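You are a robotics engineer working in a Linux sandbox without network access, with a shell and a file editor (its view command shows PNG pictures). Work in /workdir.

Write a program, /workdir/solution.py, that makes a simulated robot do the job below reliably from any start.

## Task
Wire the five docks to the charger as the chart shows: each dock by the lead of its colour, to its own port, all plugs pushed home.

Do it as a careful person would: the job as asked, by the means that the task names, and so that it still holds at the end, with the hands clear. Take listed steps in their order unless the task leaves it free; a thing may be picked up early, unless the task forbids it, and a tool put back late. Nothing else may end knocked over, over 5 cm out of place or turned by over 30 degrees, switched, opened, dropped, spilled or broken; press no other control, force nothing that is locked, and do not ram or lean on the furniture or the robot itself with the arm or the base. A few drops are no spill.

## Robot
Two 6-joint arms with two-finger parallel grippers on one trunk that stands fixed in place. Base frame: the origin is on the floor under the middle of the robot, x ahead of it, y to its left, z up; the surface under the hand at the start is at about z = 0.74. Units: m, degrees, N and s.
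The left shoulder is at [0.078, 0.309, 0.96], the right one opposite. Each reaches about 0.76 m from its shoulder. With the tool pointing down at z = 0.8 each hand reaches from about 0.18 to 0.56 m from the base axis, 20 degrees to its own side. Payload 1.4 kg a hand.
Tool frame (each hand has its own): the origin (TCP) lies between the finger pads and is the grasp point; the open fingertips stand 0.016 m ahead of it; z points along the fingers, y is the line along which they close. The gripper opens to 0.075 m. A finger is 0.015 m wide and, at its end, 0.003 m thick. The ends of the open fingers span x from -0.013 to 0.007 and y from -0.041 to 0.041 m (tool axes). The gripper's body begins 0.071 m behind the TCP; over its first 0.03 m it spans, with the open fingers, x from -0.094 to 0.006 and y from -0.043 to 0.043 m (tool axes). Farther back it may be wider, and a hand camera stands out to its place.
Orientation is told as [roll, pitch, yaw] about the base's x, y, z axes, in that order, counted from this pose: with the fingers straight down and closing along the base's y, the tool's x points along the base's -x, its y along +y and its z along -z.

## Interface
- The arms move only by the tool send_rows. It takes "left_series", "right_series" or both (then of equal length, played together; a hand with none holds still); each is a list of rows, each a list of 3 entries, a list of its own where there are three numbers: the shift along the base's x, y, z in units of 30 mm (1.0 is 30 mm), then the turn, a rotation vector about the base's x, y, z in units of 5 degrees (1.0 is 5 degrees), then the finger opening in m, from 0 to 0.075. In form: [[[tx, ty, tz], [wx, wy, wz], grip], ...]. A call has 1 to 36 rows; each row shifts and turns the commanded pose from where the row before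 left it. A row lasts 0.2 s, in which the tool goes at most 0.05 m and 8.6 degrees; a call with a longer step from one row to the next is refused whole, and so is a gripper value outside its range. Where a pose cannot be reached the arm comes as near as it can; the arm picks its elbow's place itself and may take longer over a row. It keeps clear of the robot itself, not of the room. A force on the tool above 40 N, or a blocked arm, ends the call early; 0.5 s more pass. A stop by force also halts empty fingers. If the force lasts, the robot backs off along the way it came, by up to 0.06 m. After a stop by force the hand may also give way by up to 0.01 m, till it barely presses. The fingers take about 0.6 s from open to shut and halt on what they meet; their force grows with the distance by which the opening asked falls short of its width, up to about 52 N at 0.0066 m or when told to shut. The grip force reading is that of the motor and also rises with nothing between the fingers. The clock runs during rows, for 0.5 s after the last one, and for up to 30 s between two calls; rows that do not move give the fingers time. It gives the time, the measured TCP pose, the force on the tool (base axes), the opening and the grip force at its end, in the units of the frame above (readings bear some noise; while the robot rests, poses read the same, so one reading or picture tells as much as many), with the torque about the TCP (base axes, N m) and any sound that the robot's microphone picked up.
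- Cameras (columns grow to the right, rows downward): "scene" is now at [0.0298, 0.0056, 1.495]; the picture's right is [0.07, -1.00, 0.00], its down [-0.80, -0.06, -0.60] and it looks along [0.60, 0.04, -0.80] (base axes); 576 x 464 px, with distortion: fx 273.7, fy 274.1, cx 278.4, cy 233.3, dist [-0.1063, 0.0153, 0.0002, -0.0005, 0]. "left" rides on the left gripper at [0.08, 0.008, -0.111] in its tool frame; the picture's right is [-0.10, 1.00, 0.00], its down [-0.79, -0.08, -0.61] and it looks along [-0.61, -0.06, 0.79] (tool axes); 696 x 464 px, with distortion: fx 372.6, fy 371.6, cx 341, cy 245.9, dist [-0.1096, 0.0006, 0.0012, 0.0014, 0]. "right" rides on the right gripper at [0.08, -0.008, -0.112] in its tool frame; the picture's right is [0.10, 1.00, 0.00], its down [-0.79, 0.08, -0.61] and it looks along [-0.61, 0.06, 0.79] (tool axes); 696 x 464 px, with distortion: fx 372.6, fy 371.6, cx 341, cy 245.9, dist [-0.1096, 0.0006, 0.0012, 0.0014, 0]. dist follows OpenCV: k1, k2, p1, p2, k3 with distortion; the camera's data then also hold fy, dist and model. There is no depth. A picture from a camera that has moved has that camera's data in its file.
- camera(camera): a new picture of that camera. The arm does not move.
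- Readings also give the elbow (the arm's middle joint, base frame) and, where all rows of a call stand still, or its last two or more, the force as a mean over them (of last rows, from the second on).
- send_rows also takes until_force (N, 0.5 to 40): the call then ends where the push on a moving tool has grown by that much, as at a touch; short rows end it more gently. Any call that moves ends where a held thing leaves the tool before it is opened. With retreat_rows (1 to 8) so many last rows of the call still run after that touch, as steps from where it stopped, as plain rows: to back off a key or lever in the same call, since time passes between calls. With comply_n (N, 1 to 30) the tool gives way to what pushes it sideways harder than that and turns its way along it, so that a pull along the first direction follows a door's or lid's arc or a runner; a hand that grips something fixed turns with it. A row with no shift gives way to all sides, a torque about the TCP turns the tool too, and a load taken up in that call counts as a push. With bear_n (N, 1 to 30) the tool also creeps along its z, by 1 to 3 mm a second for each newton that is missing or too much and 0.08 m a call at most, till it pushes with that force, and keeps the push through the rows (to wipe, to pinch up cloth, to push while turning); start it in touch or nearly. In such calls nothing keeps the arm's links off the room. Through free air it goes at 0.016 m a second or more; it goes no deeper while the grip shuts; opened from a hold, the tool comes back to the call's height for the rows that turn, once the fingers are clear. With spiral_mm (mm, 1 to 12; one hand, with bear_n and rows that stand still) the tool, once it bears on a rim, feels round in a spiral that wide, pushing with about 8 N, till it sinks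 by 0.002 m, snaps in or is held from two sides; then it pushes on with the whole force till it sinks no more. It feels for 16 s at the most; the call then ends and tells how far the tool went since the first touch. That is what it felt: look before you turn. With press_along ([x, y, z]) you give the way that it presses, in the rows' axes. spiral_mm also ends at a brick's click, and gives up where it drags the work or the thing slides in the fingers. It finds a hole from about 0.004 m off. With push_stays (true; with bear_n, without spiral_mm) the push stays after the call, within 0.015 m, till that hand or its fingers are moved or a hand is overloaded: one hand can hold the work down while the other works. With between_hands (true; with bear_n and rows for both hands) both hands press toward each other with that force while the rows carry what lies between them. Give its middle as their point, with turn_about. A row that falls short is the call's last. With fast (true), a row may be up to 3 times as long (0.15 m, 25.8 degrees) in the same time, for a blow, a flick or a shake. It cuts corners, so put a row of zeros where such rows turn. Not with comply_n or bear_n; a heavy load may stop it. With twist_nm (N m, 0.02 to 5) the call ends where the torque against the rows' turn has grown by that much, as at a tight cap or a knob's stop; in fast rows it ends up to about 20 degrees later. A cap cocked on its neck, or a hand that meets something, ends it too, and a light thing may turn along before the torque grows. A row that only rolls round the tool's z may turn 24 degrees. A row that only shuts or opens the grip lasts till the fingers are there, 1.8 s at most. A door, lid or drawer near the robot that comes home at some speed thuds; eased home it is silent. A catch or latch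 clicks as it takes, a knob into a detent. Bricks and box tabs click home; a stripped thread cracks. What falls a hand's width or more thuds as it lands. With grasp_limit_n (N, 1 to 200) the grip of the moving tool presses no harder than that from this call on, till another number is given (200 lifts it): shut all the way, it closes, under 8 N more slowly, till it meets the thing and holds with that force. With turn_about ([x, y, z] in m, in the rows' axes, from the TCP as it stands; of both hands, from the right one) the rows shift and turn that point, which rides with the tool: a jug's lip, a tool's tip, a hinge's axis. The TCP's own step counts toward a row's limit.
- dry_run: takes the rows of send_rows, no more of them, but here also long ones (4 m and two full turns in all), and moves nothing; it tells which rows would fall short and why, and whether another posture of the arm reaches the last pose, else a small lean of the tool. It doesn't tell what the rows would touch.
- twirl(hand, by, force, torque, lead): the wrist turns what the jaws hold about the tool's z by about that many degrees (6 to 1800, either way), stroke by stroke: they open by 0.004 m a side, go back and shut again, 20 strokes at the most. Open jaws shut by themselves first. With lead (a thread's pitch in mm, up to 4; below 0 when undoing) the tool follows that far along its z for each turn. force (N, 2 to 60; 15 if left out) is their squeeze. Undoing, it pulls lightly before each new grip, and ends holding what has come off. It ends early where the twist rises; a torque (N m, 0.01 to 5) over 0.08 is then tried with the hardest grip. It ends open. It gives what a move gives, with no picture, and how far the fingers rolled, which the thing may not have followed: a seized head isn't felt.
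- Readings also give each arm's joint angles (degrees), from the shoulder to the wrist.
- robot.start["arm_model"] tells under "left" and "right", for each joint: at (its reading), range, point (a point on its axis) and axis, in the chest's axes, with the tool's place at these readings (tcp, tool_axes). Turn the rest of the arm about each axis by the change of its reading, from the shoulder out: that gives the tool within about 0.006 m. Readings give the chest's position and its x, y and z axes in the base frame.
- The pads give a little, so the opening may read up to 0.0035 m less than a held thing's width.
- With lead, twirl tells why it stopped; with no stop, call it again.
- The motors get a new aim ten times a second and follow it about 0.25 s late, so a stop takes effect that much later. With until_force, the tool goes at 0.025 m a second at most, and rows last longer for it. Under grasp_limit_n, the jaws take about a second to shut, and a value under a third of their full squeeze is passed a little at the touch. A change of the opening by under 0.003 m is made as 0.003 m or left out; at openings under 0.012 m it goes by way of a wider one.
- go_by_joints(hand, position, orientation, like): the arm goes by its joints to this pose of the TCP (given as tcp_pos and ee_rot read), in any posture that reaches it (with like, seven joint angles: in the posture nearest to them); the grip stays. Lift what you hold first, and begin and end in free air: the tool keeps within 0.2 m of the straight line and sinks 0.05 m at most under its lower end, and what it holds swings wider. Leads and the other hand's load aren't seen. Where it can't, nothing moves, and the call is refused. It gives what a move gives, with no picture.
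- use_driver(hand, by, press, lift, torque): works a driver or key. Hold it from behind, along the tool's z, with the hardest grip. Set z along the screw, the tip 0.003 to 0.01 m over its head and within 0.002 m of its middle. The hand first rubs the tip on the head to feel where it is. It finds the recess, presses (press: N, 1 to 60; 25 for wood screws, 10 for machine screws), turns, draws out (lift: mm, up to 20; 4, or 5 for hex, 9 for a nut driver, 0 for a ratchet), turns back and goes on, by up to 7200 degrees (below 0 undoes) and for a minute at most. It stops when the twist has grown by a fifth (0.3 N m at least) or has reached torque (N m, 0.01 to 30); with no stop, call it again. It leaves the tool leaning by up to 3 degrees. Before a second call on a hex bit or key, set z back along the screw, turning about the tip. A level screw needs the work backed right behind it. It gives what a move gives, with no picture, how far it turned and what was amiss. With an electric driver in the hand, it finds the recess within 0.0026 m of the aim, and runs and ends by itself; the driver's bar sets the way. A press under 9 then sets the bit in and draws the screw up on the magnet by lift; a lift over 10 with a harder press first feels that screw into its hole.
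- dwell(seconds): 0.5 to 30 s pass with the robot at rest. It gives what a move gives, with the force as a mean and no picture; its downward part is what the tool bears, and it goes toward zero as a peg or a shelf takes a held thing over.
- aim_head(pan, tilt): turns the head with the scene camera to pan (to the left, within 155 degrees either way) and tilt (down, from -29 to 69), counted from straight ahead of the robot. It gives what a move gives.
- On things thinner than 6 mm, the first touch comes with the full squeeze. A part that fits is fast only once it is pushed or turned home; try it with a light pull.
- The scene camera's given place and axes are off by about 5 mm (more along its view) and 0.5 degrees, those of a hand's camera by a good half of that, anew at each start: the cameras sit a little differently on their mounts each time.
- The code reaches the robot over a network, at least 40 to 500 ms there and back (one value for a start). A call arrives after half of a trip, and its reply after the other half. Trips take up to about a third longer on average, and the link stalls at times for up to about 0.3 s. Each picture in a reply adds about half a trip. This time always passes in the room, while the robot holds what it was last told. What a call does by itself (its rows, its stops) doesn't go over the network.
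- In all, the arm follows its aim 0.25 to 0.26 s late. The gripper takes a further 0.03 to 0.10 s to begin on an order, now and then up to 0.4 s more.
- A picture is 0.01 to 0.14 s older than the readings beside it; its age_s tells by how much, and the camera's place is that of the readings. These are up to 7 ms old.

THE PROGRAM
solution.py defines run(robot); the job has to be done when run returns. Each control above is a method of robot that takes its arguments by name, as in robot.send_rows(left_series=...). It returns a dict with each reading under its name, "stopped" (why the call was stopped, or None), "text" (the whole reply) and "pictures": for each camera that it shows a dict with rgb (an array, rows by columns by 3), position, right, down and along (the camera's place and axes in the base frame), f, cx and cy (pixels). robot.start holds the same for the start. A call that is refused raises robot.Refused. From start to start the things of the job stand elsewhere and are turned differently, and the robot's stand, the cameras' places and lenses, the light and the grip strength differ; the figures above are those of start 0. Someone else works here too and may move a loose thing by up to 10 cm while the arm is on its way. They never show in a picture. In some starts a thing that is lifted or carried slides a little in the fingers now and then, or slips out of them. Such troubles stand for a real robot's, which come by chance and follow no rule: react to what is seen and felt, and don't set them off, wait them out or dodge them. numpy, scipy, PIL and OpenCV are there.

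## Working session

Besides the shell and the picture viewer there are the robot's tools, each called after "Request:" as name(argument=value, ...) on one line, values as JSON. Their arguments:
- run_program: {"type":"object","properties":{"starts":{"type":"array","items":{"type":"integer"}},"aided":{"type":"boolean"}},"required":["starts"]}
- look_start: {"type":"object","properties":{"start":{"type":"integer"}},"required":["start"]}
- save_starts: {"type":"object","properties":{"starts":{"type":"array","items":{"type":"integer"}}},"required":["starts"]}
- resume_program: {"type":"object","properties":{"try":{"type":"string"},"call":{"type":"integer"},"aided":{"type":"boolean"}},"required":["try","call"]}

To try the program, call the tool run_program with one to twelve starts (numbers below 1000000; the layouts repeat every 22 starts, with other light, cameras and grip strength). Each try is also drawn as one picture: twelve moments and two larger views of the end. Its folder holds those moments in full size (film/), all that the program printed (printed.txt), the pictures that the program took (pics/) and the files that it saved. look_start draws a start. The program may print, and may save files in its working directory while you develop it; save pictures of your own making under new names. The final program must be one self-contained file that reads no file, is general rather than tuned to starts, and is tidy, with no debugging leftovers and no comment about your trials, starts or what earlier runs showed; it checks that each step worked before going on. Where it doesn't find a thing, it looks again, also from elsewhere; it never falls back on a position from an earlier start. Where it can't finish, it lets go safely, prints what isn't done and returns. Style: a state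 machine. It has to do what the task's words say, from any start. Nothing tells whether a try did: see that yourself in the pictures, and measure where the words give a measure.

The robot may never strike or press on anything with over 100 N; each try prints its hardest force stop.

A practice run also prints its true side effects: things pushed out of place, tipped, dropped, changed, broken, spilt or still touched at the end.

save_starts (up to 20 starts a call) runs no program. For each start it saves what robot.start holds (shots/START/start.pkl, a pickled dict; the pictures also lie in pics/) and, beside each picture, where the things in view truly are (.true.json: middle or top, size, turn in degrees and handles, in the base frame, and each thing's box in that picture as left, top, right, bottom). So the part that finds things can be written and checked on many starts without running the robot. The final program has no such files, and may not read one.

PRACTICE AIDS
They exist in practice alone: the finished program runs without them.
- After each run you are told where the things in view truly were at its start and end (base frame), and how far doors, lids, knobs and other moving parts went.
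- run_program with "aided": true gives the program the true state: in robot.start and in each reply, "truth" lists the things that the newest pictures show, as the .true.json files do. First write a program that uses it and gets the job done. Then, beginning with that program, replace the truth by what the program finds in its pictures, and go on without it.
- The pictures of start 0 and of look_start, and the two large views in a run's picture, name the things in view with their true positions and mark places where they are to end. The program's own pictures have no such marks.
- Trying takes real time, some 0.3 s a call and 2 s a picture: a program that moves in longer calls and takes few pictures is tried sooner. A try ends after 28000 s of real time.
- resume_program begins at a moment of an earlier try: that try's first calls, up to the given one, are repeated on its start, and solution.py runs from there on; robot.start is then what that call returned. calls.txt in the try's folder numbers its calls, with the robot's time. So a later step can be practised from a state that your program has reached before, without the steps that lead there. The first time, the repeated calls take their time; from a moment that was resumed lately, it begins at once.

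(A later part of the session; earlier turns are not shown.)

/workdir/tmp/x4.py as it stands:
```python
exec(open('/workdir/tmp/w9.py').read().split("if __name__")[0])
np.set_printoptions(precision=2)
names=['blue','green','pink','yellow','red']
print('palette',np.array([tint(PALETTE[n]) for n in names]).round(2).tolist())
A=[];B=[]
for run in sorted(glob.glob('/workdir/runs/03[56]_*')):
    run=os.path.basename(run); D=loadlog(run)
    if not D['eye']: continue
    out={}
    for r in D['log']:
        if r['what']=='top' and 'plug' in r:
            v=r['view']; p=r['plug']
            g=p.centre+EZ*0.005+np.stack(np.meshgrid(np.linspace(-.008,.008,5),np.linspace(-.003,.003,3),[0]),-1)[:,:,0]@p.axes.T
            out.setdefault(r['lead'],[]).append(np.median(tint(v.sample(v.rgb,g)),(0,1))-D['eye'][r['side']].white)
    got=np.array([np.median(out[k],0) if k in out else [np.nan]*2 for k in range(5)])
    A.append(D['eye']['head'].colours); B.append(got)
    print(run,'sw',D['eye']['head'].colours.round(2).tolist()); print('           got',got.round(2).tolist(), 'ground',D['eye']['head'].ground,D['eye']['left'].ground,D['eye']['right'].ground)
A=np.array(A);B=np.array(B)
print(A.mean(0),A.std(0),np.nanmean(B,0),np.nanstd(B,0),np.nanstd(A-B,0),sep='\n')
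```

```bash
cd /workdir && cat dev/hooks.py dev/dbg.py dev/resume.py dev/x3.py dev/x4.py dev/case.py dev/brief.py; ls runs | tail -30; df -h /workdir | tail -1
```

```text
import time, traceback
LOG=[]
S0=np.c_[np.array([[.485,.38],[.485,.29],[.565,-.25],[.485,-.39],[.485,-.48]]+[[.565,.067-.036*k] for k in range(5)]),[.774]*10]
def nm(end): return end.name.split()[1][0].upper()+end.kind[0]
def TR(w,end):
    return w.robot.truth.get(f"{end.name.split()[1]} {end.kind} plug")
def cmp(w,end,p):
    t=TR(w,end); s='at %s yaw %.0f w %.1f'%(p.centre.round(3)[:2],p.yaw/DEG,p.width*1e3)
    if not t: return s
    d=(p.centre-np.array(t['centre']))@turn(2,p.yaw)*1e3
    return s+' |err %s yaw %.0f ttilt %d'%(d.round(0),wrap(p.yaw-(t['yaw']+90)*DEG)/DEG,t['tilt']-90)+(' h%.0f'%(np.ptp(t['foot_top_z'])*1e3) if np.ptp(t['foot_top_z'])>0.0125 else '')
def slim(v):
    u=copy.copy(v); u.arm=getattr(getattr(v,'arm',None),'side','head'); u.rgb=cv2.imencode('.png',v.rgb)[1]; return u.__dict__
_fit=fit_plug
def fit_plug(*a,**k):
    p,e=_fit(*a,**k); fit_plug.err=e; fit_plug.plug=p; fit_plug.guess=a[2]; fit_plug.view=a[0]; return p,e
_fs=face_shift
def face_shift(*a):
    r=_fs(*a); face_shift.r=r; return r
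_cs=chart_scores
def chart_scores(*a):
    r=_cs(*a)
    m,g=zip(*map(best_match,r)); say('    chart',''.join(str(k) for x in m for k in x)=='012430123410324',np.round(g,2))
    return r
class Dev(Wiring):
    def run(self):
        self.t0=time.time()
        for name in 'find_layout measure_sockets read_chart choose locate search plan grasp set_aside tug carry align push release recover finish inspect reseat'.split():
            setattr(self,name,self.logged(name,getattr(self,name)))
        try: Wiring.run(self)
        except Exception: say(traceback.format_exc()); raise
        finally:
            keep=dict(log=LOG,friction={a.side:a.friction.__dict__ for a in self.arms},models={a.side:a.model for a in self.arms},start={k:v for k,v in self.robot.start.items()})
            if self.ends:
                keep['eyes']={getattr(k,'side',k):e.__dict__ for k,e in self.eyes.items()}
                keep['sockets']=[dict(point=s.point,face=s.face,in_dock=s.in_dock) for s in self.survey.sockets]
            pickle.dump(keep,open('log.pkl','wb'))
            say('END calls',self.robot.n,'sim %.0f'%self.robot.clock,'real %.0f'%(time.time()-self.t0),'cpu %.0f'%time.process_time(),'setbacks',self.setbacks,'seated',sum(e.seated for e in self.ends))
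    def rec(self,what,view,end=None,**k):
        e=end or self.end
        LOG.append(dict(what=what,view=slim(view),n=self.robot.n,**(dict(lead=e.lead,kind=e.kind,truth=TR(self,e),socket=e.socket.point) if e else {}),
                        **{a:(b.__dict__.copy() if isinstance(b,Plug) else b) for a,b in k.items()}))
    def head_view(self,n):
        v=Wiring.head_view(self,n)
        if self.ends: self.rec('head',self.survey.place_head(v),boxes=self.fixed(),all=dict(self.robot.truth))
        return v
    def logged(self,name,f):
        def g():
            say('--',name,'#%d'%self.robot.n,'t=%.0f'%self.robot.clock,nm(self.end) if self.end else '')
            if self.robot.clock>getattr(self,'LIMIT',2200) and name=='choose': say('TIME LIMIT'); return None
            fit_plug.view=None
            try: r=f()
            except (Setback,self.robot.Refused) as t:
                say('!! SETBACK',t); raise
            except Exception:
                say('!! ERROR',traceback.format_exc()); raise
            finally:
                if name in('grasp','reseat') and fit_plug.view:
                    say('    low %.2f'%fit_plug.err,cmp(self,self.end,fit_plug.plug),'width',self.grip.arm.width)
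                    self.rec('low',fit_plug.view,guess=fit_plug.guess,plug=fit_plug.plug)
            e=self.end
            if name=='measure_sockets':
                P=np.array([s.point for s in self.survey.sockets]); c=P[7]-S0[7]; self.S=S0+np.r_[np.round(c[:2]/.05)*.05,0]
                say('socket err %.1f'%(abs(P-self.S).max()*1e3),[len(s.sightings) for s in self.survey.sockets])
            if name=='locate' and r.__name__=='plan': say('   ',cmp(self,e,e.plug),*[k.upper() for k,v in self.around.__dict__.items() if v])
            if name=='plan' and r.__name__=='grasp':
                g=self.grip; say('    grip',g.arm.side,round(g.pitch/DEG),'flip'*g.flipped,'roll%d'%(g.roll/DEG) if g.roll else '',*(['stage',self.stage.centre[:2],round(self.stage.yaw/DEG)] if self.stage else []),'tow'*int(e.needs_tow),'tip%d'%self.tip_sense if self.stage and self.tip_sense else '')
            return r
        g.__name__=name
        return g
    def spot(self,view,near,reach):
        r=Wiring.spot(self,view,near,reach); self.rec('top',view,near=near,reach=reach,**(dict(plug=self.end.plug) if r else {}))
        if not r: say('    notseen near',near[:2].round(2),'true',(TR(self,self.end) or {}).get('centre'))
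        return r
    def see_hold(self):
        g=self.hold.plug(self.grip.arm.pose); fit_plug.view=None
        try: return Wiring.see_hold(self)
        finally:
            if fit_plug.view:
                p=self.hold.plug(fit_plug.view.tool); t=TR(self,self.end)
                self.rec('hold',fit_plug.view,guess=g,plug=p)
                say('    hold #%d %.2f'%(self.robot.n,fit_plug.err),(self.hold.rear*1e3).round(1),'lp %.0f'%(self.hold.pitch/DEG),'tilt %.0f'%(p.tilt/DEG),'true',t and t['tilt']-90)
    def descend(self,arm,tcp,axes):
        n=self.robot.n
        try: return Wiring.descend(self,arm,tcp,axes)
        finally: say('    land',((arm.pose[0]-tcp)*1e3).round(1),'fixed'*(self.robot.n-n>2))
    def feel(self,*a):
        v,g,p,er=fit_plug.view,fit_plug.guess,fit_plug.plug,fit_plug.err
        r=Wiring.feel(self,*a); fit_plug.view,fit_plug.guess,fit_plug.plug,fit_plug.err=v,g,p,er
        if r and r.startswith('on'): say('    ROLL',r,round(self.end.roll/DEG))
        return r
    def last_look(self,view,grip,guess):
        p=None
        try:
            p=Wiring.last_look(self,view,grip,guess); return p
        finally:
            if p: fit_plug.plug=p
            if p and p.tilt: say('    NOSEDOWN %.0f'%(p.tilt/DEG))
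    def plan_tug(self,view):
        r=Wiring.plan_tug(self,view); self.rec('top',view,near=self.end.place,reach=0.16)
        if r: say('    piece',r[0].centre[:2].round(3),r[1].arm.side,round(r[1].pitch/DEG),'to',r[2].centre[:2])
        return r
    def standing_out(self,view,end):
        r=Wiring.standing_out(self,view,end); self.rec('home',view,end,guess=fit_plug.guess,plug=fit_plug.plug)
        say('   ',nm(end),'%.2f %.1f'%(fit_plug.err,r*1e3),'' if r<PROUD else 'OUT'); return r
    def miss(self):
        m=Wiring.miss(self); t=TR(self,self.end); true=None
        if t:
            tip=np.array(t['centre'])+0.023*np.array([1,np.sin((t['yaw']+90)*DEG),np.sin((t['tilt']-90)*DEG)])
            true=((tip-self.S[length(self.S-self.end.socket.point).argmin()])*1e3).round(1)
        say('      miss',(m[1:]*1e3).round(1),'true',true,'shift',(face_shift.r[0][1:]*1e3).round(1),'score %.2f'%face_shift.r[1]); return m
def run(robot):
    Dev(Rec(robot)).run()

import pickle, copy
np.set_printoptions(precision=4,suppress=True,linewidth=220)
def say(*a): print(*a,file=open('say.txt','a'))
class Rec:
    """robot wrapper: counts calls, keeps truth"""
    def __init__(s,robot): s.r=robot; s.start=robot.start; s.Refused=robot.Refused; s.n=0; s.clock=0; s.truth={}; s.log=[]; s.pics=[]
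    def __getattr__(s,name):
        f=getattr(s.r,name)
        def g(**k):
            r=f(**k); s.n+=1; s.clock=r.get('clock',s.clock)
            for t in r.get('truth') or []: s.truth[t['name']]=t
            if r.get('stopped'): say('STOP',r['stopped'])
            if r.get('heard'): say('HEARD',r['heard'])
            return r
        return g
def tr(robot,name):
    t=robot.truth.get(name)
    if t: say('   truth',name,t['centre'],t['yaw'],t['tilt'])
    return t
def go(A,p,R,tag='go',**k):
    p=np.array(p,float); A.move((p,R),**k); rep(A,p,R,tag)
def rep(A,p,R,tag):
    pp,RR=A.pose; say(tag,A.side,'#%d'%A.robot.n,p,'err',((pp-p)*1e3).round(1),(spin_between(RR,R)/DEG).round(1),'F',A.reply[A.side+'_contact_force'],'w',A.width)
def T(y,p,r=0): return tool_axes(y*DEG,p*DEG,r*DEG)
CAL0={'left': [-0.000715, -0.013241, 0.008592, -0.010227, 0.003539, -0.018569, 0.003173, -0.001595, 0.000231, -0.004638, -0.014363, -0.000589, 0.004551, 0.001162, 0.001274, 0.00384, 0.001396, 0.000524, 0.0, 0.001745, 0.0, -0.0, 0.001242, 0.000614, 0.005619, 0.000425, 0.0], 'right': [-0.001831, -0.015819, -0.002902, 0.088681, -0.005294, 0.072135, 0.028257, -0.003252, -0.004753, -3e-05, -0.010557, -0.000781, -9.1e-05, 0.002093, 0.001332, 0.00384, 0.001396, 0.000524, 0.0, 0.001745, 0.0, 0.0, 0.001738, 0.003448, 0.007808, -0.000311, 0.0]}

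def restore(robot,run,n):
    """a Wiring as it stood at call n of a run"""
    D=pickle.load(open(f'/workdir/runs/{run}/log.pkl','rb')); now=robot.start
    R=Rec(robot); R.start=D['start']; R.n=n; w=Dev(R)
    for a in w.arms:
        a.model=D['models'][a.side]; a.read(now); a.slack=np.zeros(6); a.command=a.q.copy(); a.adrift=True
        a.grip=0.0 if a.width<0.02 else a.width
        if 'friction' in D: a.friction.__dict__.update(D['friction'][a.side])
    w.eyes={}
    for k,e in D['eyes'].items():
        eye=Eye.__new__(Eye); eye.__dict__.update(e); w.eyes[{a.side:a for a in w.arms}.get(k,k)]=eye
    w.survey=s=Survey.__new__(Survey); s.sockets=[]
    for d in D['sockets']:
        k=Socket(d['point'],d['in_dock']); k.face=d['face']; s.sockets.append(k)
    s.docks,s.ports=s.sockets[:5],s.sockets[5:]
    h=[r for r in D['log'] if r['what']=='head'][0]['view']; s.mount=np.r_[spin_between(np.eye(3),np.eye(3))+Rotation.from_matrix(h['told'][1].T@h['axes']).as_rotvec(),(h['origin']-h['told'][0])@h['told'][1]]
    feet=np.array([k.point for k in s.sockets])-EZ*(SOCKET_HEIGHT-TABLE)
    w.fixtures=fixture_boxes(s.feet); w.planner=Planner(w.arms,w.fixtures)
    P=np.array([k.point for k in s.sockets]); c=P[7]-S0[7]; w.S=S0+np.r_[np.round(c[:2]/.05)*.05,0]
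    for dock,(name,port) in enumerate(zip('blue green pink yellow red'.split(),(1,0,3,2,4))):
        lead=dock if 'colours' in D['eyes']['head'] else list(PALETTE).index(name)
        f=End(lead,'flat',s.ports[port],f"the {name} lead's charger plug"); m=End(lead,'small',s.docks[dock],f"the {name} lead's dock plug")
        f.other,m.other=m,f; w.ends+=[f,m]
    w.by={nm(e):e for e in w.ends}; w.D=D
    return w
def in_hand(w,name,n):
    r=min((r for r in w.D['log'] if r['what']=='hold'),key=lambda r:abs(r['n']-n)); arm={a.side:a for a in w.arms}[r['view']['arm']]
    p=Plug.__new__(Plug); p.__dict__.update(r['plug']); w.end=w.by[name]; w.end.other.seated=True
    tcp,axes=r['view']['tool']; w.hold=Hold(p,(tcp,axes)); w.hold.pitch=w.hold.first_pitch=np.arccos(-(axes.T@p.axes[:,2])[2])
    w.grip=Grip(arm,PUSH_PITCH); w.rounds=0; w.taken=(arm,tcp,axes); return arm

def run(robot):
    RUN,N,NAME,SEAT=CASE
    w=restore(robot,RUN,N); w.t0=time.time()
    for a in w.arms: a.settle()
    for k in SEAT: w.by[k].seated=True
    w.head_pose=None
    for name in 'choose locate search plan grasp set_aside tug carry align push release recover finish inspect reseat'.split():
        setattr(w,name,w.logged(name,getattr(w,name)))
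    state=w.choose; e=w.by[NAME]
    while state and not e.seated and e.tries<14:
        try: state=state()
        except w.troubles: state=w.recover
    pickle.dump(dict(log=LOG,models={a.side:a.model for a in w.arms},start=w.D['start'],eyes=w.D['eyes']),open('log.pkl','wb'))

def run(robot):
    RUN,N,NAME,SEAT,ANG=CASE
    w=restore(robot,RUN,N)
    for a in w.arms: a.settle()
    for k in SEAT: w.by[k].seated=True
    w.head_pose=None; e=w.by[NAME]
    def H(tag):
        w.park(); w.choose(); w.end=e; o=[]
        for x in (e,e.other):
            t=TR(w,x); o.append((t['centre'],t['yaw'],t['tilt']-90,round((t['foot_top_z'][1]-t['foot_top_z'][0])*1e3)))
        say('##',tag,w.robot.n,*o)
    H('start')
    anchor=(e.other.socket.point-EX*0.04)*[1,1,0]+EZ*LYING
    for last in (0.44,0.46,0.48,0.50):
        for _ in range(3):
            w.end=e
            if w.locate()==w.plan: break
        w.end=e; way=turn(2,ANG*DEG)[:,0]
        grips=[g for g in w.planner.open_grips(e.plug,w.fixed()) if g.steep]
        g=next(g for g in grips if min(g.room(anchor+way*d,ANG*DEG,w.fixed()) for d in (.4,.5))>0.004 and abs(g.winding(anchor+way*.45,ANG*DEG)-g.winding(e.plug.centre,e.plug.yaw))<170*DEG)
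        arm=g.arm; w.grip=g; w.stage=e.plug
        try: w.take(g,e.plug)
        except Setback as s: say('  ',s)
        say('   grip',arm.side,g.pitch/DEG,g.flipped,'w',arm.width)
        w.taken=(arm,*arm.pose); w.lift()
        P=lambda d,up: g.pose(anchor+way*d+EZ*up,ANG*DEG)
        w.go(arm,P(0.40,0.03))
        for d in np.arange(0.42,last+.001,0.01):
            arm.move(P(d,0.03),step=0.01,free=False); say('   d %.2f'%d,'lag %.1f'%((P(d,.03)[0]-arm.pose[0])@way*1e3),arm.reply[arm.side+'_contact_force'])
        w.head_view(0)
        arm.move(P(last-0.025,0.03),P(last-0.025,0.001),step=0.01,free=False); w.taken=None; arm.set_grip(arm.width+0.016); arm.move(P(last-0.025,0.055))
        H(last)
    pickle.dump(dict(log=LOG,models={a.side:a.model for a in w.arms},start=w.D['start'],eyes=w.D['eyes']),open('log.pkl','wb'))
CASE='041_start3',584,'Bs','Rs Rf Ys Yf Ps Pf Bf'.split(),112
import sys,re
# brief.py run [from_call] [to_call] [-v]
V='-v' in sys.argv; A=[a for a in sys.argv if a!='-v']
L=open(f'/workdir/runs/{A[1]}/say.txt').read().split('\n')
lo=int(A[2]) if len(A)>2 else 0; hi=int(A[3]) if len(A)>3 else 1e9
n=0; out=''
for l in L:
    m=re.match(r'-- (\w+) #(\d+) t=\d+ ?(\w*)',l)
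    if m: n=int(m[2])
    if not lo<=n<=hi: continue
    l=re.sub(r"the (\w+) lead's (\w)\w+ plug",lambda m:m[1][0].upper()+{'d':'s','c':'f'}[m[2]],l)
    l=re.sub(r' +',' ',l).replace('[ ','[').replace(' ]',']').replace('. ',' ').replace('.]',']')
    l=re.sub(r'stopped in row (\d+) \((\w)\w+ hand\): ',r'r\1 \2 ',l); l=re.sub(r' \(the readings.*|; the commanded.*','',l).replace('HEARD ','*').replace('the force on the tool passed its limit at ','')
    if m:
        if m[1]=='locate': out+=f'\n{m[3]} #{n}'
        elif V or m[1] in('search','tug','inspect','finish','recover','align','reseat'): out+=f' {m[1]}#{n}'
        elif m[1]=='push': out+=' push'
    elif V: out+=' '+l
    elif l.startswith(' hold #'): pass
    elif l.startswith(' land') and 'fixed' not in l: pass
    elif l.startswith(' miss'): out+=' '+re.search(r'miss (\[.*?\])',l)[1]
    elif l.startswith(' low'): out+=' '+re.sub(r' at .*width','',l)
    else: out+=' '+re.sub(r' \|err.*ttilt 0| \|err.*(?= ttilt)','',l)
print(re.sub(' +',' ',out))
039_start104
039_start11
039_start110
039_start115
039_start116
039_start121
039_start128
039_start133
039_start134
039_start137
039_start16
039_start19
040_start11
040_start12
040_start121
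041_start1
041_start14
041_start16
041_start17
041_start19
041_start3
041_start8
041_start9
042_start8
043_start8
044_start8
045_start8
046_start3
047_start3
048_start8
/dev/vda        252G   11G   71G  13% /
```

```bash
cd /workdir && cat tmp/u1.py tmp/v2.py tmp/r5.py; python3 dev/brief.py 041_start3 | head -150
```

```text
exec(open('/workdir/dev/data.py').read())
ims=[];lab=[]
for arg in sys.argv[1:]:
  run,ns=arg.split(':'); D=loadlog(run)
  for n in map(int,ns.split(',')):
    r=min((r for r in D['log'] if r['what']!='head'),key=lambda r:abs(r['n']-n-0.1))
    v=r['view']; p=r.get('plug',r.get('guess')); m=D['eye'][r['side']].masks(v)
    col=(m@np.array([(0,80,255),(0,200,0),(255,120,200),(230,200,0),(255,0,0)])).clip(0,255).astype(np.uint8)
    c=p.centre if p else r['near']; h=120 if r['what']=='top' else 60
    ims+= [crop(v,c,h,120//h),crop(v,c,h,120//h,col,[(p,(255,255,255))] if p else [])]; lab+=['%s %s %d'%(run[9:],r['what'],r['n'])]*2
sheet(ims,6,'/workdir/tmp/a.png',lab)
exec(open('/workdir/dev/data.py').read())
# call-numbered pictures: RUN:n,n
import re
ims=[];lab=[]
for arg in sys.argv[2:]:
  run,ns=arg.split(':')
  cams=[int(l.split()[0]) for l in open(f'/workdir/runs/{run}/calls.txt') if 'camera' in l]
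  pics=sorted((p for p in glob.glob(f'/workdir/runs/{run}/pics/*.png') if not os.path.basename(p).startswith('000')),key=lambda p:int(os.path.basename(p).split('_')[0]))
  print(len(cams),len(pics))
  for n in map(int,ns.split(',')):
    k=int(np.argmin(abs(np.array(cams)-n))); ims.append(cv2.resize(cv2.imread(pics[k]),(696,464))); lab.append('%s %d'%(run,cams[k]))
sheet(ims,int(sys.argv[1]),'/workdir/tmp/a.png',lab)
import pickle,glob,re,os
for d in sorted(glob.glob('/workdir/runs/03[1-6]_*')+glob.glob('/workdir/runs/041_*')):
    if not os.path.exists(d+'/log.pkl'): continue
    S=open(d+'/say.txt').read()
    tugs=re.findall(r'-- tug #(\d+) t=\d+ (\w+)',S)
    if not tugs: continue
    L=pickle.load(open(d+'/log.pkl','rb'))['log']; o=[]
    for n,name in tugs:
        col={'B':'blue','G':'green','P':'pink','R':'red','Y':'yellow'}[name[0]]; k,ok=('small','flat') if name[1]=='s' else ('flat','small')
        H=[r for r in L if r['what']=='head' and 'all' in r]
        a=[r for r in H if r['n']<int(n)][-1:]; b=[r for r in H if r['n']>int(n)][:1]
        if not(a and b): continue
        def h(r,k):
            t=r['all'].get(f'{col} {k} plug'); return t and '%d/%d'%(round((t['foot_top_z'][1]-t['foot_top_z'][0])*1e3),t['tilt']-90)
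        ot=b[0]['all'].get(f'{col} {ok} plug')
        o.append(f"{name}{'*' if ot and ot['centre'][2]>.765 else ''}#{n} {h(a[0],k)}>{h(b[0],k)}")
    print(os.path.basename(d),' | '.join(o))
 socket err 1.0 [6, 7, 8, 7, 6, 6, 8, 8, 8, 6] chart True [1.11 0.93 0.27]
Rs #63 at [0.377 -0.282] yaw -88 w 11.9 grip right 43 low 0.03 0.0121 align#73 [-0.8 0.6] push *snap
Ys #83 at [0.327 -0.123] yaw -94 w 12.4 PINNED
Ps #85 at [0.427 -0.227] yaw -94 w 12.3 grip left 48 stage [0.375 -0.24] -45 low 0.08 0.0121
Ps #98 at [0.378 -0.244] yaw -51 w 12.5 ttilt -1 grip right 43 low 0.03 0.0121 align#109 [-1.7 -3.5] [2.6 3.7] [0.7 1.1] push *snap
Ys #125 at [0.328 -0.123] yaw -94 w 12.4 PINNED
Gf #127 at [0.29 0.233] yaw 91 w 16.3 grip left 0 stage [0.315 0.66] 75 tow low 0.01 0.016
Ys #142 at [0.328 -0.123] yaw -94 w 12.4 PINNED
Bf #144 at [0.38 0.382] yaw 91 w 15.6 grip left -12 flip stage [0.375 0.33] 60 tow low 0.01 0.016
Ys #159 at [0.328 -0.123] yaw -94 w 12.4 PINNED
Rf #161 at [0.358 0.024] yaw 72 w 16.7 ttilt -2 FLANKED grip left 0 stage [0.435 0] 45 !! SETBACK the fingers closed to 0.0175 m on Rf low 0.01 0.0175 recover#169
Rf #173 at [0.357 0.023] yaw 71 w 16.4 ttilt -1 FLANKED tug#175 piece [0.307 -0.096] right 0 to [0.315 -0.18]
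Ys #187 at [0.327 -0.123] yaw -85 w 12.3 PINNED
Rf #189 at [0.334 -0.062] yaw 50 w 17.0 ttilt -5 FLANKED grip left 0 stage [0.375 0] 75 land [-0.7 -1.1 2.9] fixed low 0.01 0.0164
Rf #203 at [0.375 -0.001] yaw 69 w 16.4 ttilt -3 grip right 43 low 0.03 0.016 align#214 [-0.8 2.3] [-0 0.1] push *snap
Ys #227 at [0.325 -0.128] yaw -93 w 12.4 grip right -12 flip stage [0.36 -0.15] -30 low 0.01 0.0121
Ys #239 at [0.359 -0.159] yaw -38 w 12.2 grip right 43 low 0.02 0.0121 align#249 [-0.6 -2.8] [1.4 4.1] [0.3 0.4] push *snap
Yf #265 at [0.307 0.134] yaw 85 w 16.3 FLANKED grip left 0 stage [0.42 0.09] 30 !! SETBACK the fingers closed to 0.0226 m on Yf low 0.01 0.0226 recover#272
Yf #276 at [0.309 0.133] yaw 85 w 16.7 FLANKED tug#278 piece [0.303 0.063] right 0 to [0.315 -0.03]
Yf #291 at [0.324 0.036] yaw 58 w 16.8 grip left 0 stage [0.42 0.09] 30 low 0.01 0.016
Yf #303 at [0.418 0.093] yaw 40 w 16.5 ttilt -4 grip left 43 NOSEDOWN -4 land [-2.1 -2.5 -0.3] fixed low 0.05 0.016 align#315 [0.7 3.1] [-1.8 2.7] [-0.6 0.5] push *snap
Pf #331 at [0.45 0.214] yaw 68 w 16.4 grip left 43 low 0.03 0.016 align#341 [0.5 4.3] [-0.4 0.2] push *snap
Bs #354 at [0.398 -0.112] yaw -98 w 12.3 COVERED FLANKED tug#356 piece [0.405 -0.043] left 0 to [0.375 0.03]
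Bs #370 at [0.373 -0.055] yaw -114 w 12.7 ttilt -8 FLANKED grip left 0 stage [0.36 -0.03] -75 land [2.6 -1.6 2.8] fixed low 0.01 0.0121
Bs #383 at [0.357 -0.052] yaw -96 w 11.7 grip left 43 !! SETBACK the fingers closed to 0.0156 m on Bs low 0.14 0.0156 recover#390
Bs #394 at [0.356 -0.051] yaw -97 w 11.6 grip left 0 stage [0.315 -0.09] -75 !! SETBACK the fingers closed to 0.0156 m on Bs low 0.02 0.0156 recover#401
Bs #405 at [0.356 -0.051] yaw -97 w 11.2 tug#407 piece [0.368 0.014] left 0 to [0.36 0.09]
Bs #421 notseen near [0.3 0.2] true [0.302, 0.198, 0.748]
Bs #425 at [0.426 0.286] yaw 126 w 15.5 grip left -12 flip stage [0.375 0.33] 60 !! SETBACK the fingers closed to 0.016 m on Bs low 0.01 0.016 recover#432
Bs #436 at [0.305 0.197] yaw 152 w 14.4 tug#438 piece [0.367 0.161] left 0 to [0.435 0.24]
Bs #450 at [0.361 0.217] yaw 146 w 13.4 grip left -12 flip stage [0.345 0.33] 60 !! SETBACK the fingers closed to 0.0156 m on Bs low 0.01 0.0156 recover#457
Bs #461 at [0.361 0.217] yaw 145 w 13.4 tug#463 piece [0.42 0.146] left 0 to [0.375 0.03] land [0 0.1 -0.1] fixed
Bf #476 at [0.438 0.227] yaw 90 w 15.8 grip left 0 stage [0.36 0.6] 45 tow low 0.01 0.016
Bs #490 at [0.458 0.182] yaw -31 w 12.4 grip left 43 !! SETBACK the fingers closed to 0.0152 m on Bs low 0.08 0.0152 recover#497
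Bs #501 at [0.46 0.183] yaw -30 w 12.7 grip left 15 stage [0.45 0.18] -30 !! SETBACK the fingers closed to 0.0148 m on Bs low 0.03 0.0148 recover#508
Bs #512 at [0.46 0.184] yaw -29 w 12.9 tug#514 piece [0.407 0.217] left 0 to [0.345 0.27]
Bs #526 at [0.393 0.229] yaw -18 w 10.6 grip left 43 STOP r1 l 40 N land [-0.3 0.5 -0.4] fixed !! SETBACK the fingers closed to 0.0101 m on Bs low 0.04 0.0101 recover#534
Bs #539 notseen near [0.39 0.23] true [0.394, 0.226, 0.746] at [0.396 0.226] yaw -18 w 10.5 grip left 28 stage [0.39 0.21] 0 low 0.01 0.0101
Bs #553 at [0.39 0.205] yaw -6 w 12.8 grip left 43 !! SETBACK the fingers closed to 0.0101 m on Bs low 0.10 0.0101 recover#560
Bf #564 at [0.355 0.611] yaw 68 w 16.4 grip left 43 low 0.05 0.016 align#574 [-0.3 0.2] push *snap
Gs #584 at [0.291 0.107] yaw -83 w 12.2 grip left 43 low 0.05 0.0121 align#594 [0.1 -0] push *snap
Gf #604 at [0.311 0.613] yaw 35 w 16.5 ttilt -1 grip left 43 low 0.04 0.016 align#615 [-2.9 1.1] [-0.7 2.1] [2.9 -1.5] [0.8 -2.7] [-3.1 2.2] [1 0.1] push STOP r11 l the arm was blocked STOP r10 l 40 N *snap inspect#645 Rs 0.02 0.8 Ys 0.02 1.3 Ys 0.02 1.0 Ps 0.02 0.7 Rf 0.01 -0.2 Pf 0.01 -0.3 Yf 0.01 -0.2 Bf 0.01 1.5 Gf 0.01 0.3 Bf 0.02 1.4 Gs 0.02 2.2 OUT Gs 0.03 1.8 reseat#662 low 0.02 0.0121 push STOP r13 l the arm was blocked STOP r10 l the arm was blocked STOP r9 l the arm was blocked STOP r14 l the arm was blocked STOP r10 l the arm was blocked inspect#685 Gs 0.02 1.3 Gs 0.03 1.0 inspect#691 Rs 0.02 0.6 Ys 0.02 1.2 Ys 0.02 1.0 Ys 0.02 1.0 Ps 0.02 0.8 Rf 0.01 -0.2 Pf 0.02 -0.5 Yf 0.01 -0.4 Bf 0.01 1.5 Gf 0.01 0.2 Bf 0.01 1.5 Gs 0.02 1.4 Gs 0.03 1.1 finish#712 END calls 712 sim 1696 real 1918 cpu 109 setbacks 10 seated 9 
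```

```bash
cd /workdir && python3 dev/brief.py 041_start8 | cut -c1-260 | head -50; python3 tmp/r5.py
```

```text
 socket err 2.6 [6, 7, 7, 7, 6, 5, 6, 7, 7, 5] chart True [1.11 0.88 0.31]
Rs #61 at [0.363 -0.139] yaw -90 w 12.1 grip right 0 stage [0.375 -0.15] -30 low 0.01 0.0122
Rs #73 at [0.38 -0.155] yaw -48 w 12.2 ttilt -8 grip right 43 NOSEDOWN -7 low 0.06 0.0118 align#84 [-1.3 3.7] [0.5 -0.1] push *snap
Ys #97 at [0.326 -0.118] yaw -91 w 12.5 FLANKED grip right -12 flip stage [0.36 -0.15] -30 land [-0.9 -0.4 3.7] fixed low 0.01 0.0122
Ys #110 at [0.362 -0.166] yaw -49 w 12.2 ttilt -2 FLANKED grip right 28 stage [0.375 -0.21] -30 low 0.01 0.0118
Ys #122 at [0.37 -0.227] yaw -62 w 12.2 ttilt -4 FLANKED grip right 28 stage [0.375 -0.27] -30 !! SETBACK something is in the fingers' way at Ys low 0.02 0.0252 recover#129
Ys #132 at [0.371 -0.227] yaw -64 w 13.0 ttilt -4 FLANKED tug#134 piece [0.328 -0.135] right 0 to [0.3 -0.06]
Ys #146 at [0.319 -0.212] yaw -85 w 12.1 grip right 15 stage [0.345 -0.27] -45 low 0.01 0.0122
Ys #158 at [0.344 -0.266] yaw -51 w 10.8 FLANKED grip right 43 !! SETBACK the fingers closed to 0.0152 m on Ys low 0.10 0.0152 recover#165
Ys #169 at [0.343 -0.267] yaw -54 w 10.7 grip right 15 stage [0.36 -0.36] -30 !! SETBACK the fingers closed to 0.0152 m on Ys low 0.03 0.0152 recover#176
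Ys #180 at [0.342 -0.268] yaw -55 w 10.7 tug#182 piece [0.297 -0.195] right 0 to [0.3 -0.09]
Ys #194 at [0.3 -0.207] yaw -110 w 11.9 FLANKED grip right -12 flip stage [0.33 -0.33] -60 land [-1.5 -1 2.2] fixed low 0.01 0.0122
Ys #207 at [0.326 -0.333] yaw -56 w 12.4 grip right 43 !! SETBACK the fingers closed to 0.0152 m on Ys low 0.11 0.0152 recover#214
Ys #218 at [0.325 -0.335] yaw -61 w 11.8 grip right 0 stage [0.36 -0.39] -45 !! SETBACK the fingers closed to 0.0155 m on Ys low 0.02 0.0155 recover#225
Ys #229 at [0.324 -0.336] yaw -61 w 11.7 tug#231 piece [0.295 -0.282] right 0 to [0.315 -0.18]
Ys #243 at [0.315 -0.249] yaw -85 w 12.0 FLANKED grip right 0 stage [0.36 -0.39] -45 low 0.01 0.0104
Ys #255 at [0.365 -0.385] yaw -38 w 11.9 grip right 43 !! SETBACK the fingers closed to 0.01 m on Ys low 0.05 0.01 recover#262
Ys #266 at [0.365 -0.387] yaw -41 w 11.9 grip right 0 stage [0.36 -0.45] -45 low 0.01 0.01
Ys #278 at [0.365 -0.445] yaw -47 w 11.1 grip right 43 !! SETBACK the fingers closed to 0.01 m on Ys low 0.06 0.01 recover#285
Ps #289 at [0.461 -0.14] yaw -91 w 12.3 grip left 28 roll18 stage [0.375 -0.15] -30 low 0.01 0.0118
Ps #302 at [0.374 -0.157] yaw -51 w 12.6 ttilt -4 grip right 43 low 0.05 0.0118 align#313 [-0.3 -0.1] push *snap
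Gf #323 at [0.267 0.247] yaw 108 w 15.9 grip left 0 stage [0.315 0.69] 75 tow low 0.01 0.0159
Bf #337 at [0.404 0.36] yaw 90 w 16.1 grip left 28 stage [0.375 0.66] 45 tow low 0.02 0.0155
Rf #351 at [0.345 0.104] yaw 70 w 16.6 ttilt -4 grip right 43 NOSEDOWN -4 low 0.05 0.0159 align#362 [-0.5 1.9] [-0.7 2.4] [0.1 0] push *snap
Pf #378 at [0.451 0.303] yaw 44 w 16.6 ttilt -4 grip left 43 low 0.02 0.0163 align#388 [-0.8 3.1] [0.3 0.9] push *snap
Bs #401 at [0.396 0.204] yaw -71 w 12.1 grip left 43 low 0.01 0.0118 align#411 [0.1 0.2] push *snap
Bf #421 at [0.392 0.68] yaw 41 w 16.2 grip left 43 land [-1 -0.4 -0.2] fixed low 0.02 0.0163 align#433 [-1 3.2] [0.6 0.1] push *snap
Gs #446 at [0.338 0.21] yaw -67 w 12.2 COVERED FLANKED PINNED tug#448 piece [0.31 0.271] left 0 to [0.3 0.36]
Gs #460 at [0.311 0.291] yaw -44 w 11.8 ttilt -7 grip left 43 NOSEDOWN -6 low 0.04 0.0118 align#471 [-1.8 1.5] [0 0.3] push *snap
Gf #484 at [0.29 0.67] yaw 37 w 16.2 grip left 43 low 0.02 0.0159 align#495 [0.4 3.2] [0.5 0.4] push *snap
Yf #508 at [0.361 0.275] yaw 96 w 16.2 FLANKED PINNED grip left 0 stage [0.39 0.3] 45 low 0.01 0.0163
Yf #520 at [0.388 0.302] yaw 67 w 16.4 ttilt -2 PINNED grip left 43 low 0.02 0.0159 align#530 [2.2 -0.8] [1 1.6] [-3.2 -0.7] [-1.4 1.9] [0.9 0.3] push *snap inspect#552 Rs 0.02 0.9 Ps 0.02 0.8 Rf 0.01 0.0 Pf 0.04 -2.9 Yf 0.01 -0.3 Bf 0.01 0.2 Gf 0.01 -0.4 Gs 0
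031_start0 Bs#259 11/0>12/-2
031_start4 Rf*#223 18/2>16/-1 | Rf*#241 16/-1>17/-4 | Rf*#259 17/-4>17/-8 | Bf*#411 16/0>17/-3 | Bf*#444 18/-4>22/-7 | Gf*#525 11/0>19/0 | Gf*#545 19/0>19/0 | Gf*#551 19/0>19/0 | Gf*#557 19/0>19/0 | Gf*#563 19/0>19/0 | Gf*#569 19/0>19/0 | Gf*#575 19/0>19/0 | Gf*#581 19/0>19/0 | Gf*#587 19/0>19/0 | Gf*#593 19/0>19/0 | Gf*#599 19/0>19/0
031_start6 Ps#124 11/0>15/-5 | Bf#269 11/0>11/0 | Pf*#351 11/0>11/0 | Pf*#357 11/0>11/0 | Pf*#363 11/0>11/0 | Pf*#369 11/0>11/0 | Pf*#375 11/0>11/0 | Pf*#381 11/0>11/0 | Pf*#387 11/0>11/0 | Pf*#393 11/0>11/0 | Pf*#399 11/0>11/0 | Pf*#405 11/0>11/0 | Pf*#411 11/0>11/0 | Pf*#417 11/0>11/0 | Pf*#423 11/0>11/0 | Pf*#429 11/0>11/0
031_start7 Ps#335 11/0>11/0 | Yf*#460 11/0>11/0 | Yf*#476 11/0>14/0
035_start0 Bs#256 11/0>11/0
035_start2 Yf*#283 11/0>12/-2
035_start4 Rf*#241 17/-2>17/-2 | Rf*#272 17/-2>19/-8
035_start7 Yf*#252 13/-3>12/-2
036_start10 Yf*#216 11/0>11/0
036_start14 Bs#282 11/0>11/0 | Bs#312 11/0>11/0 | Bs#342 11/0>11/0 | Bs#372 11/0>11/0 | Bs#404 11/0>11/0
036_start17 Bf#150 11/0>16/-6 | Rf*#320 11/0>17/-4 | Ps#339 11/0>11/0 | Bs*#538 11/0>11/0 | Bs*#572 11/0>11/0
036_start18 Bs#341 11/0>12/-2
036_start9 Gs#343 11/0>11/0 | Gs#365 11/0>11/0 | Gs#401 11/0>11/0 | Gs#423 11/0>11/0 | Gs#459 11/0>11/0 | Gs#481 11/0>11/0 | Gs#517 11/0>11/0 | Gs#539 11/0>11/0 | Gs#575 11/0>11/0 | Gs#597 11/0>11/0 | Gs#633 11/0>11/0 | Gs#655 11/0>11/0 | Gs#691 11/0>11/0 | Gs#713 11/0>11/0 | Gs#749 11/0>11/0 | Gs#771 11/0>11/0 | Gf#802 19/-10>19/-10
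041_start14 Rf*#217 11/0>12/-2
041_start16 Yf*#314 14/-2>22/-7
041_start17 Bf#194 11/0>13/-3 | Yf*#252 11/0>11/0
041_start19 Rf*#175 19/-4>12/1 | Yf*#305 11/0>16/-6
041_start3 Rf*#175 12/-1>15/-5 | Yf*#278 11/0>11/0 | Bs#356 11/0>17/-8 | Bs#407 17/0>16/0 | Bs#438 16/0>17/0 | Bs#463 17/0>26/-21 | Bs#514 16/0>13/0
041_start8 Ys#134 15/-4>12/0 | Ys#182 16/0>14/0 | Ys#231 17/0>13/0 | Gs#448 11/0>16/-7
```

```bash
cd /workdir && python3 tmp/v2.py 3 041_start8:96,112,124,133,145,160
```

```text
148 148
```

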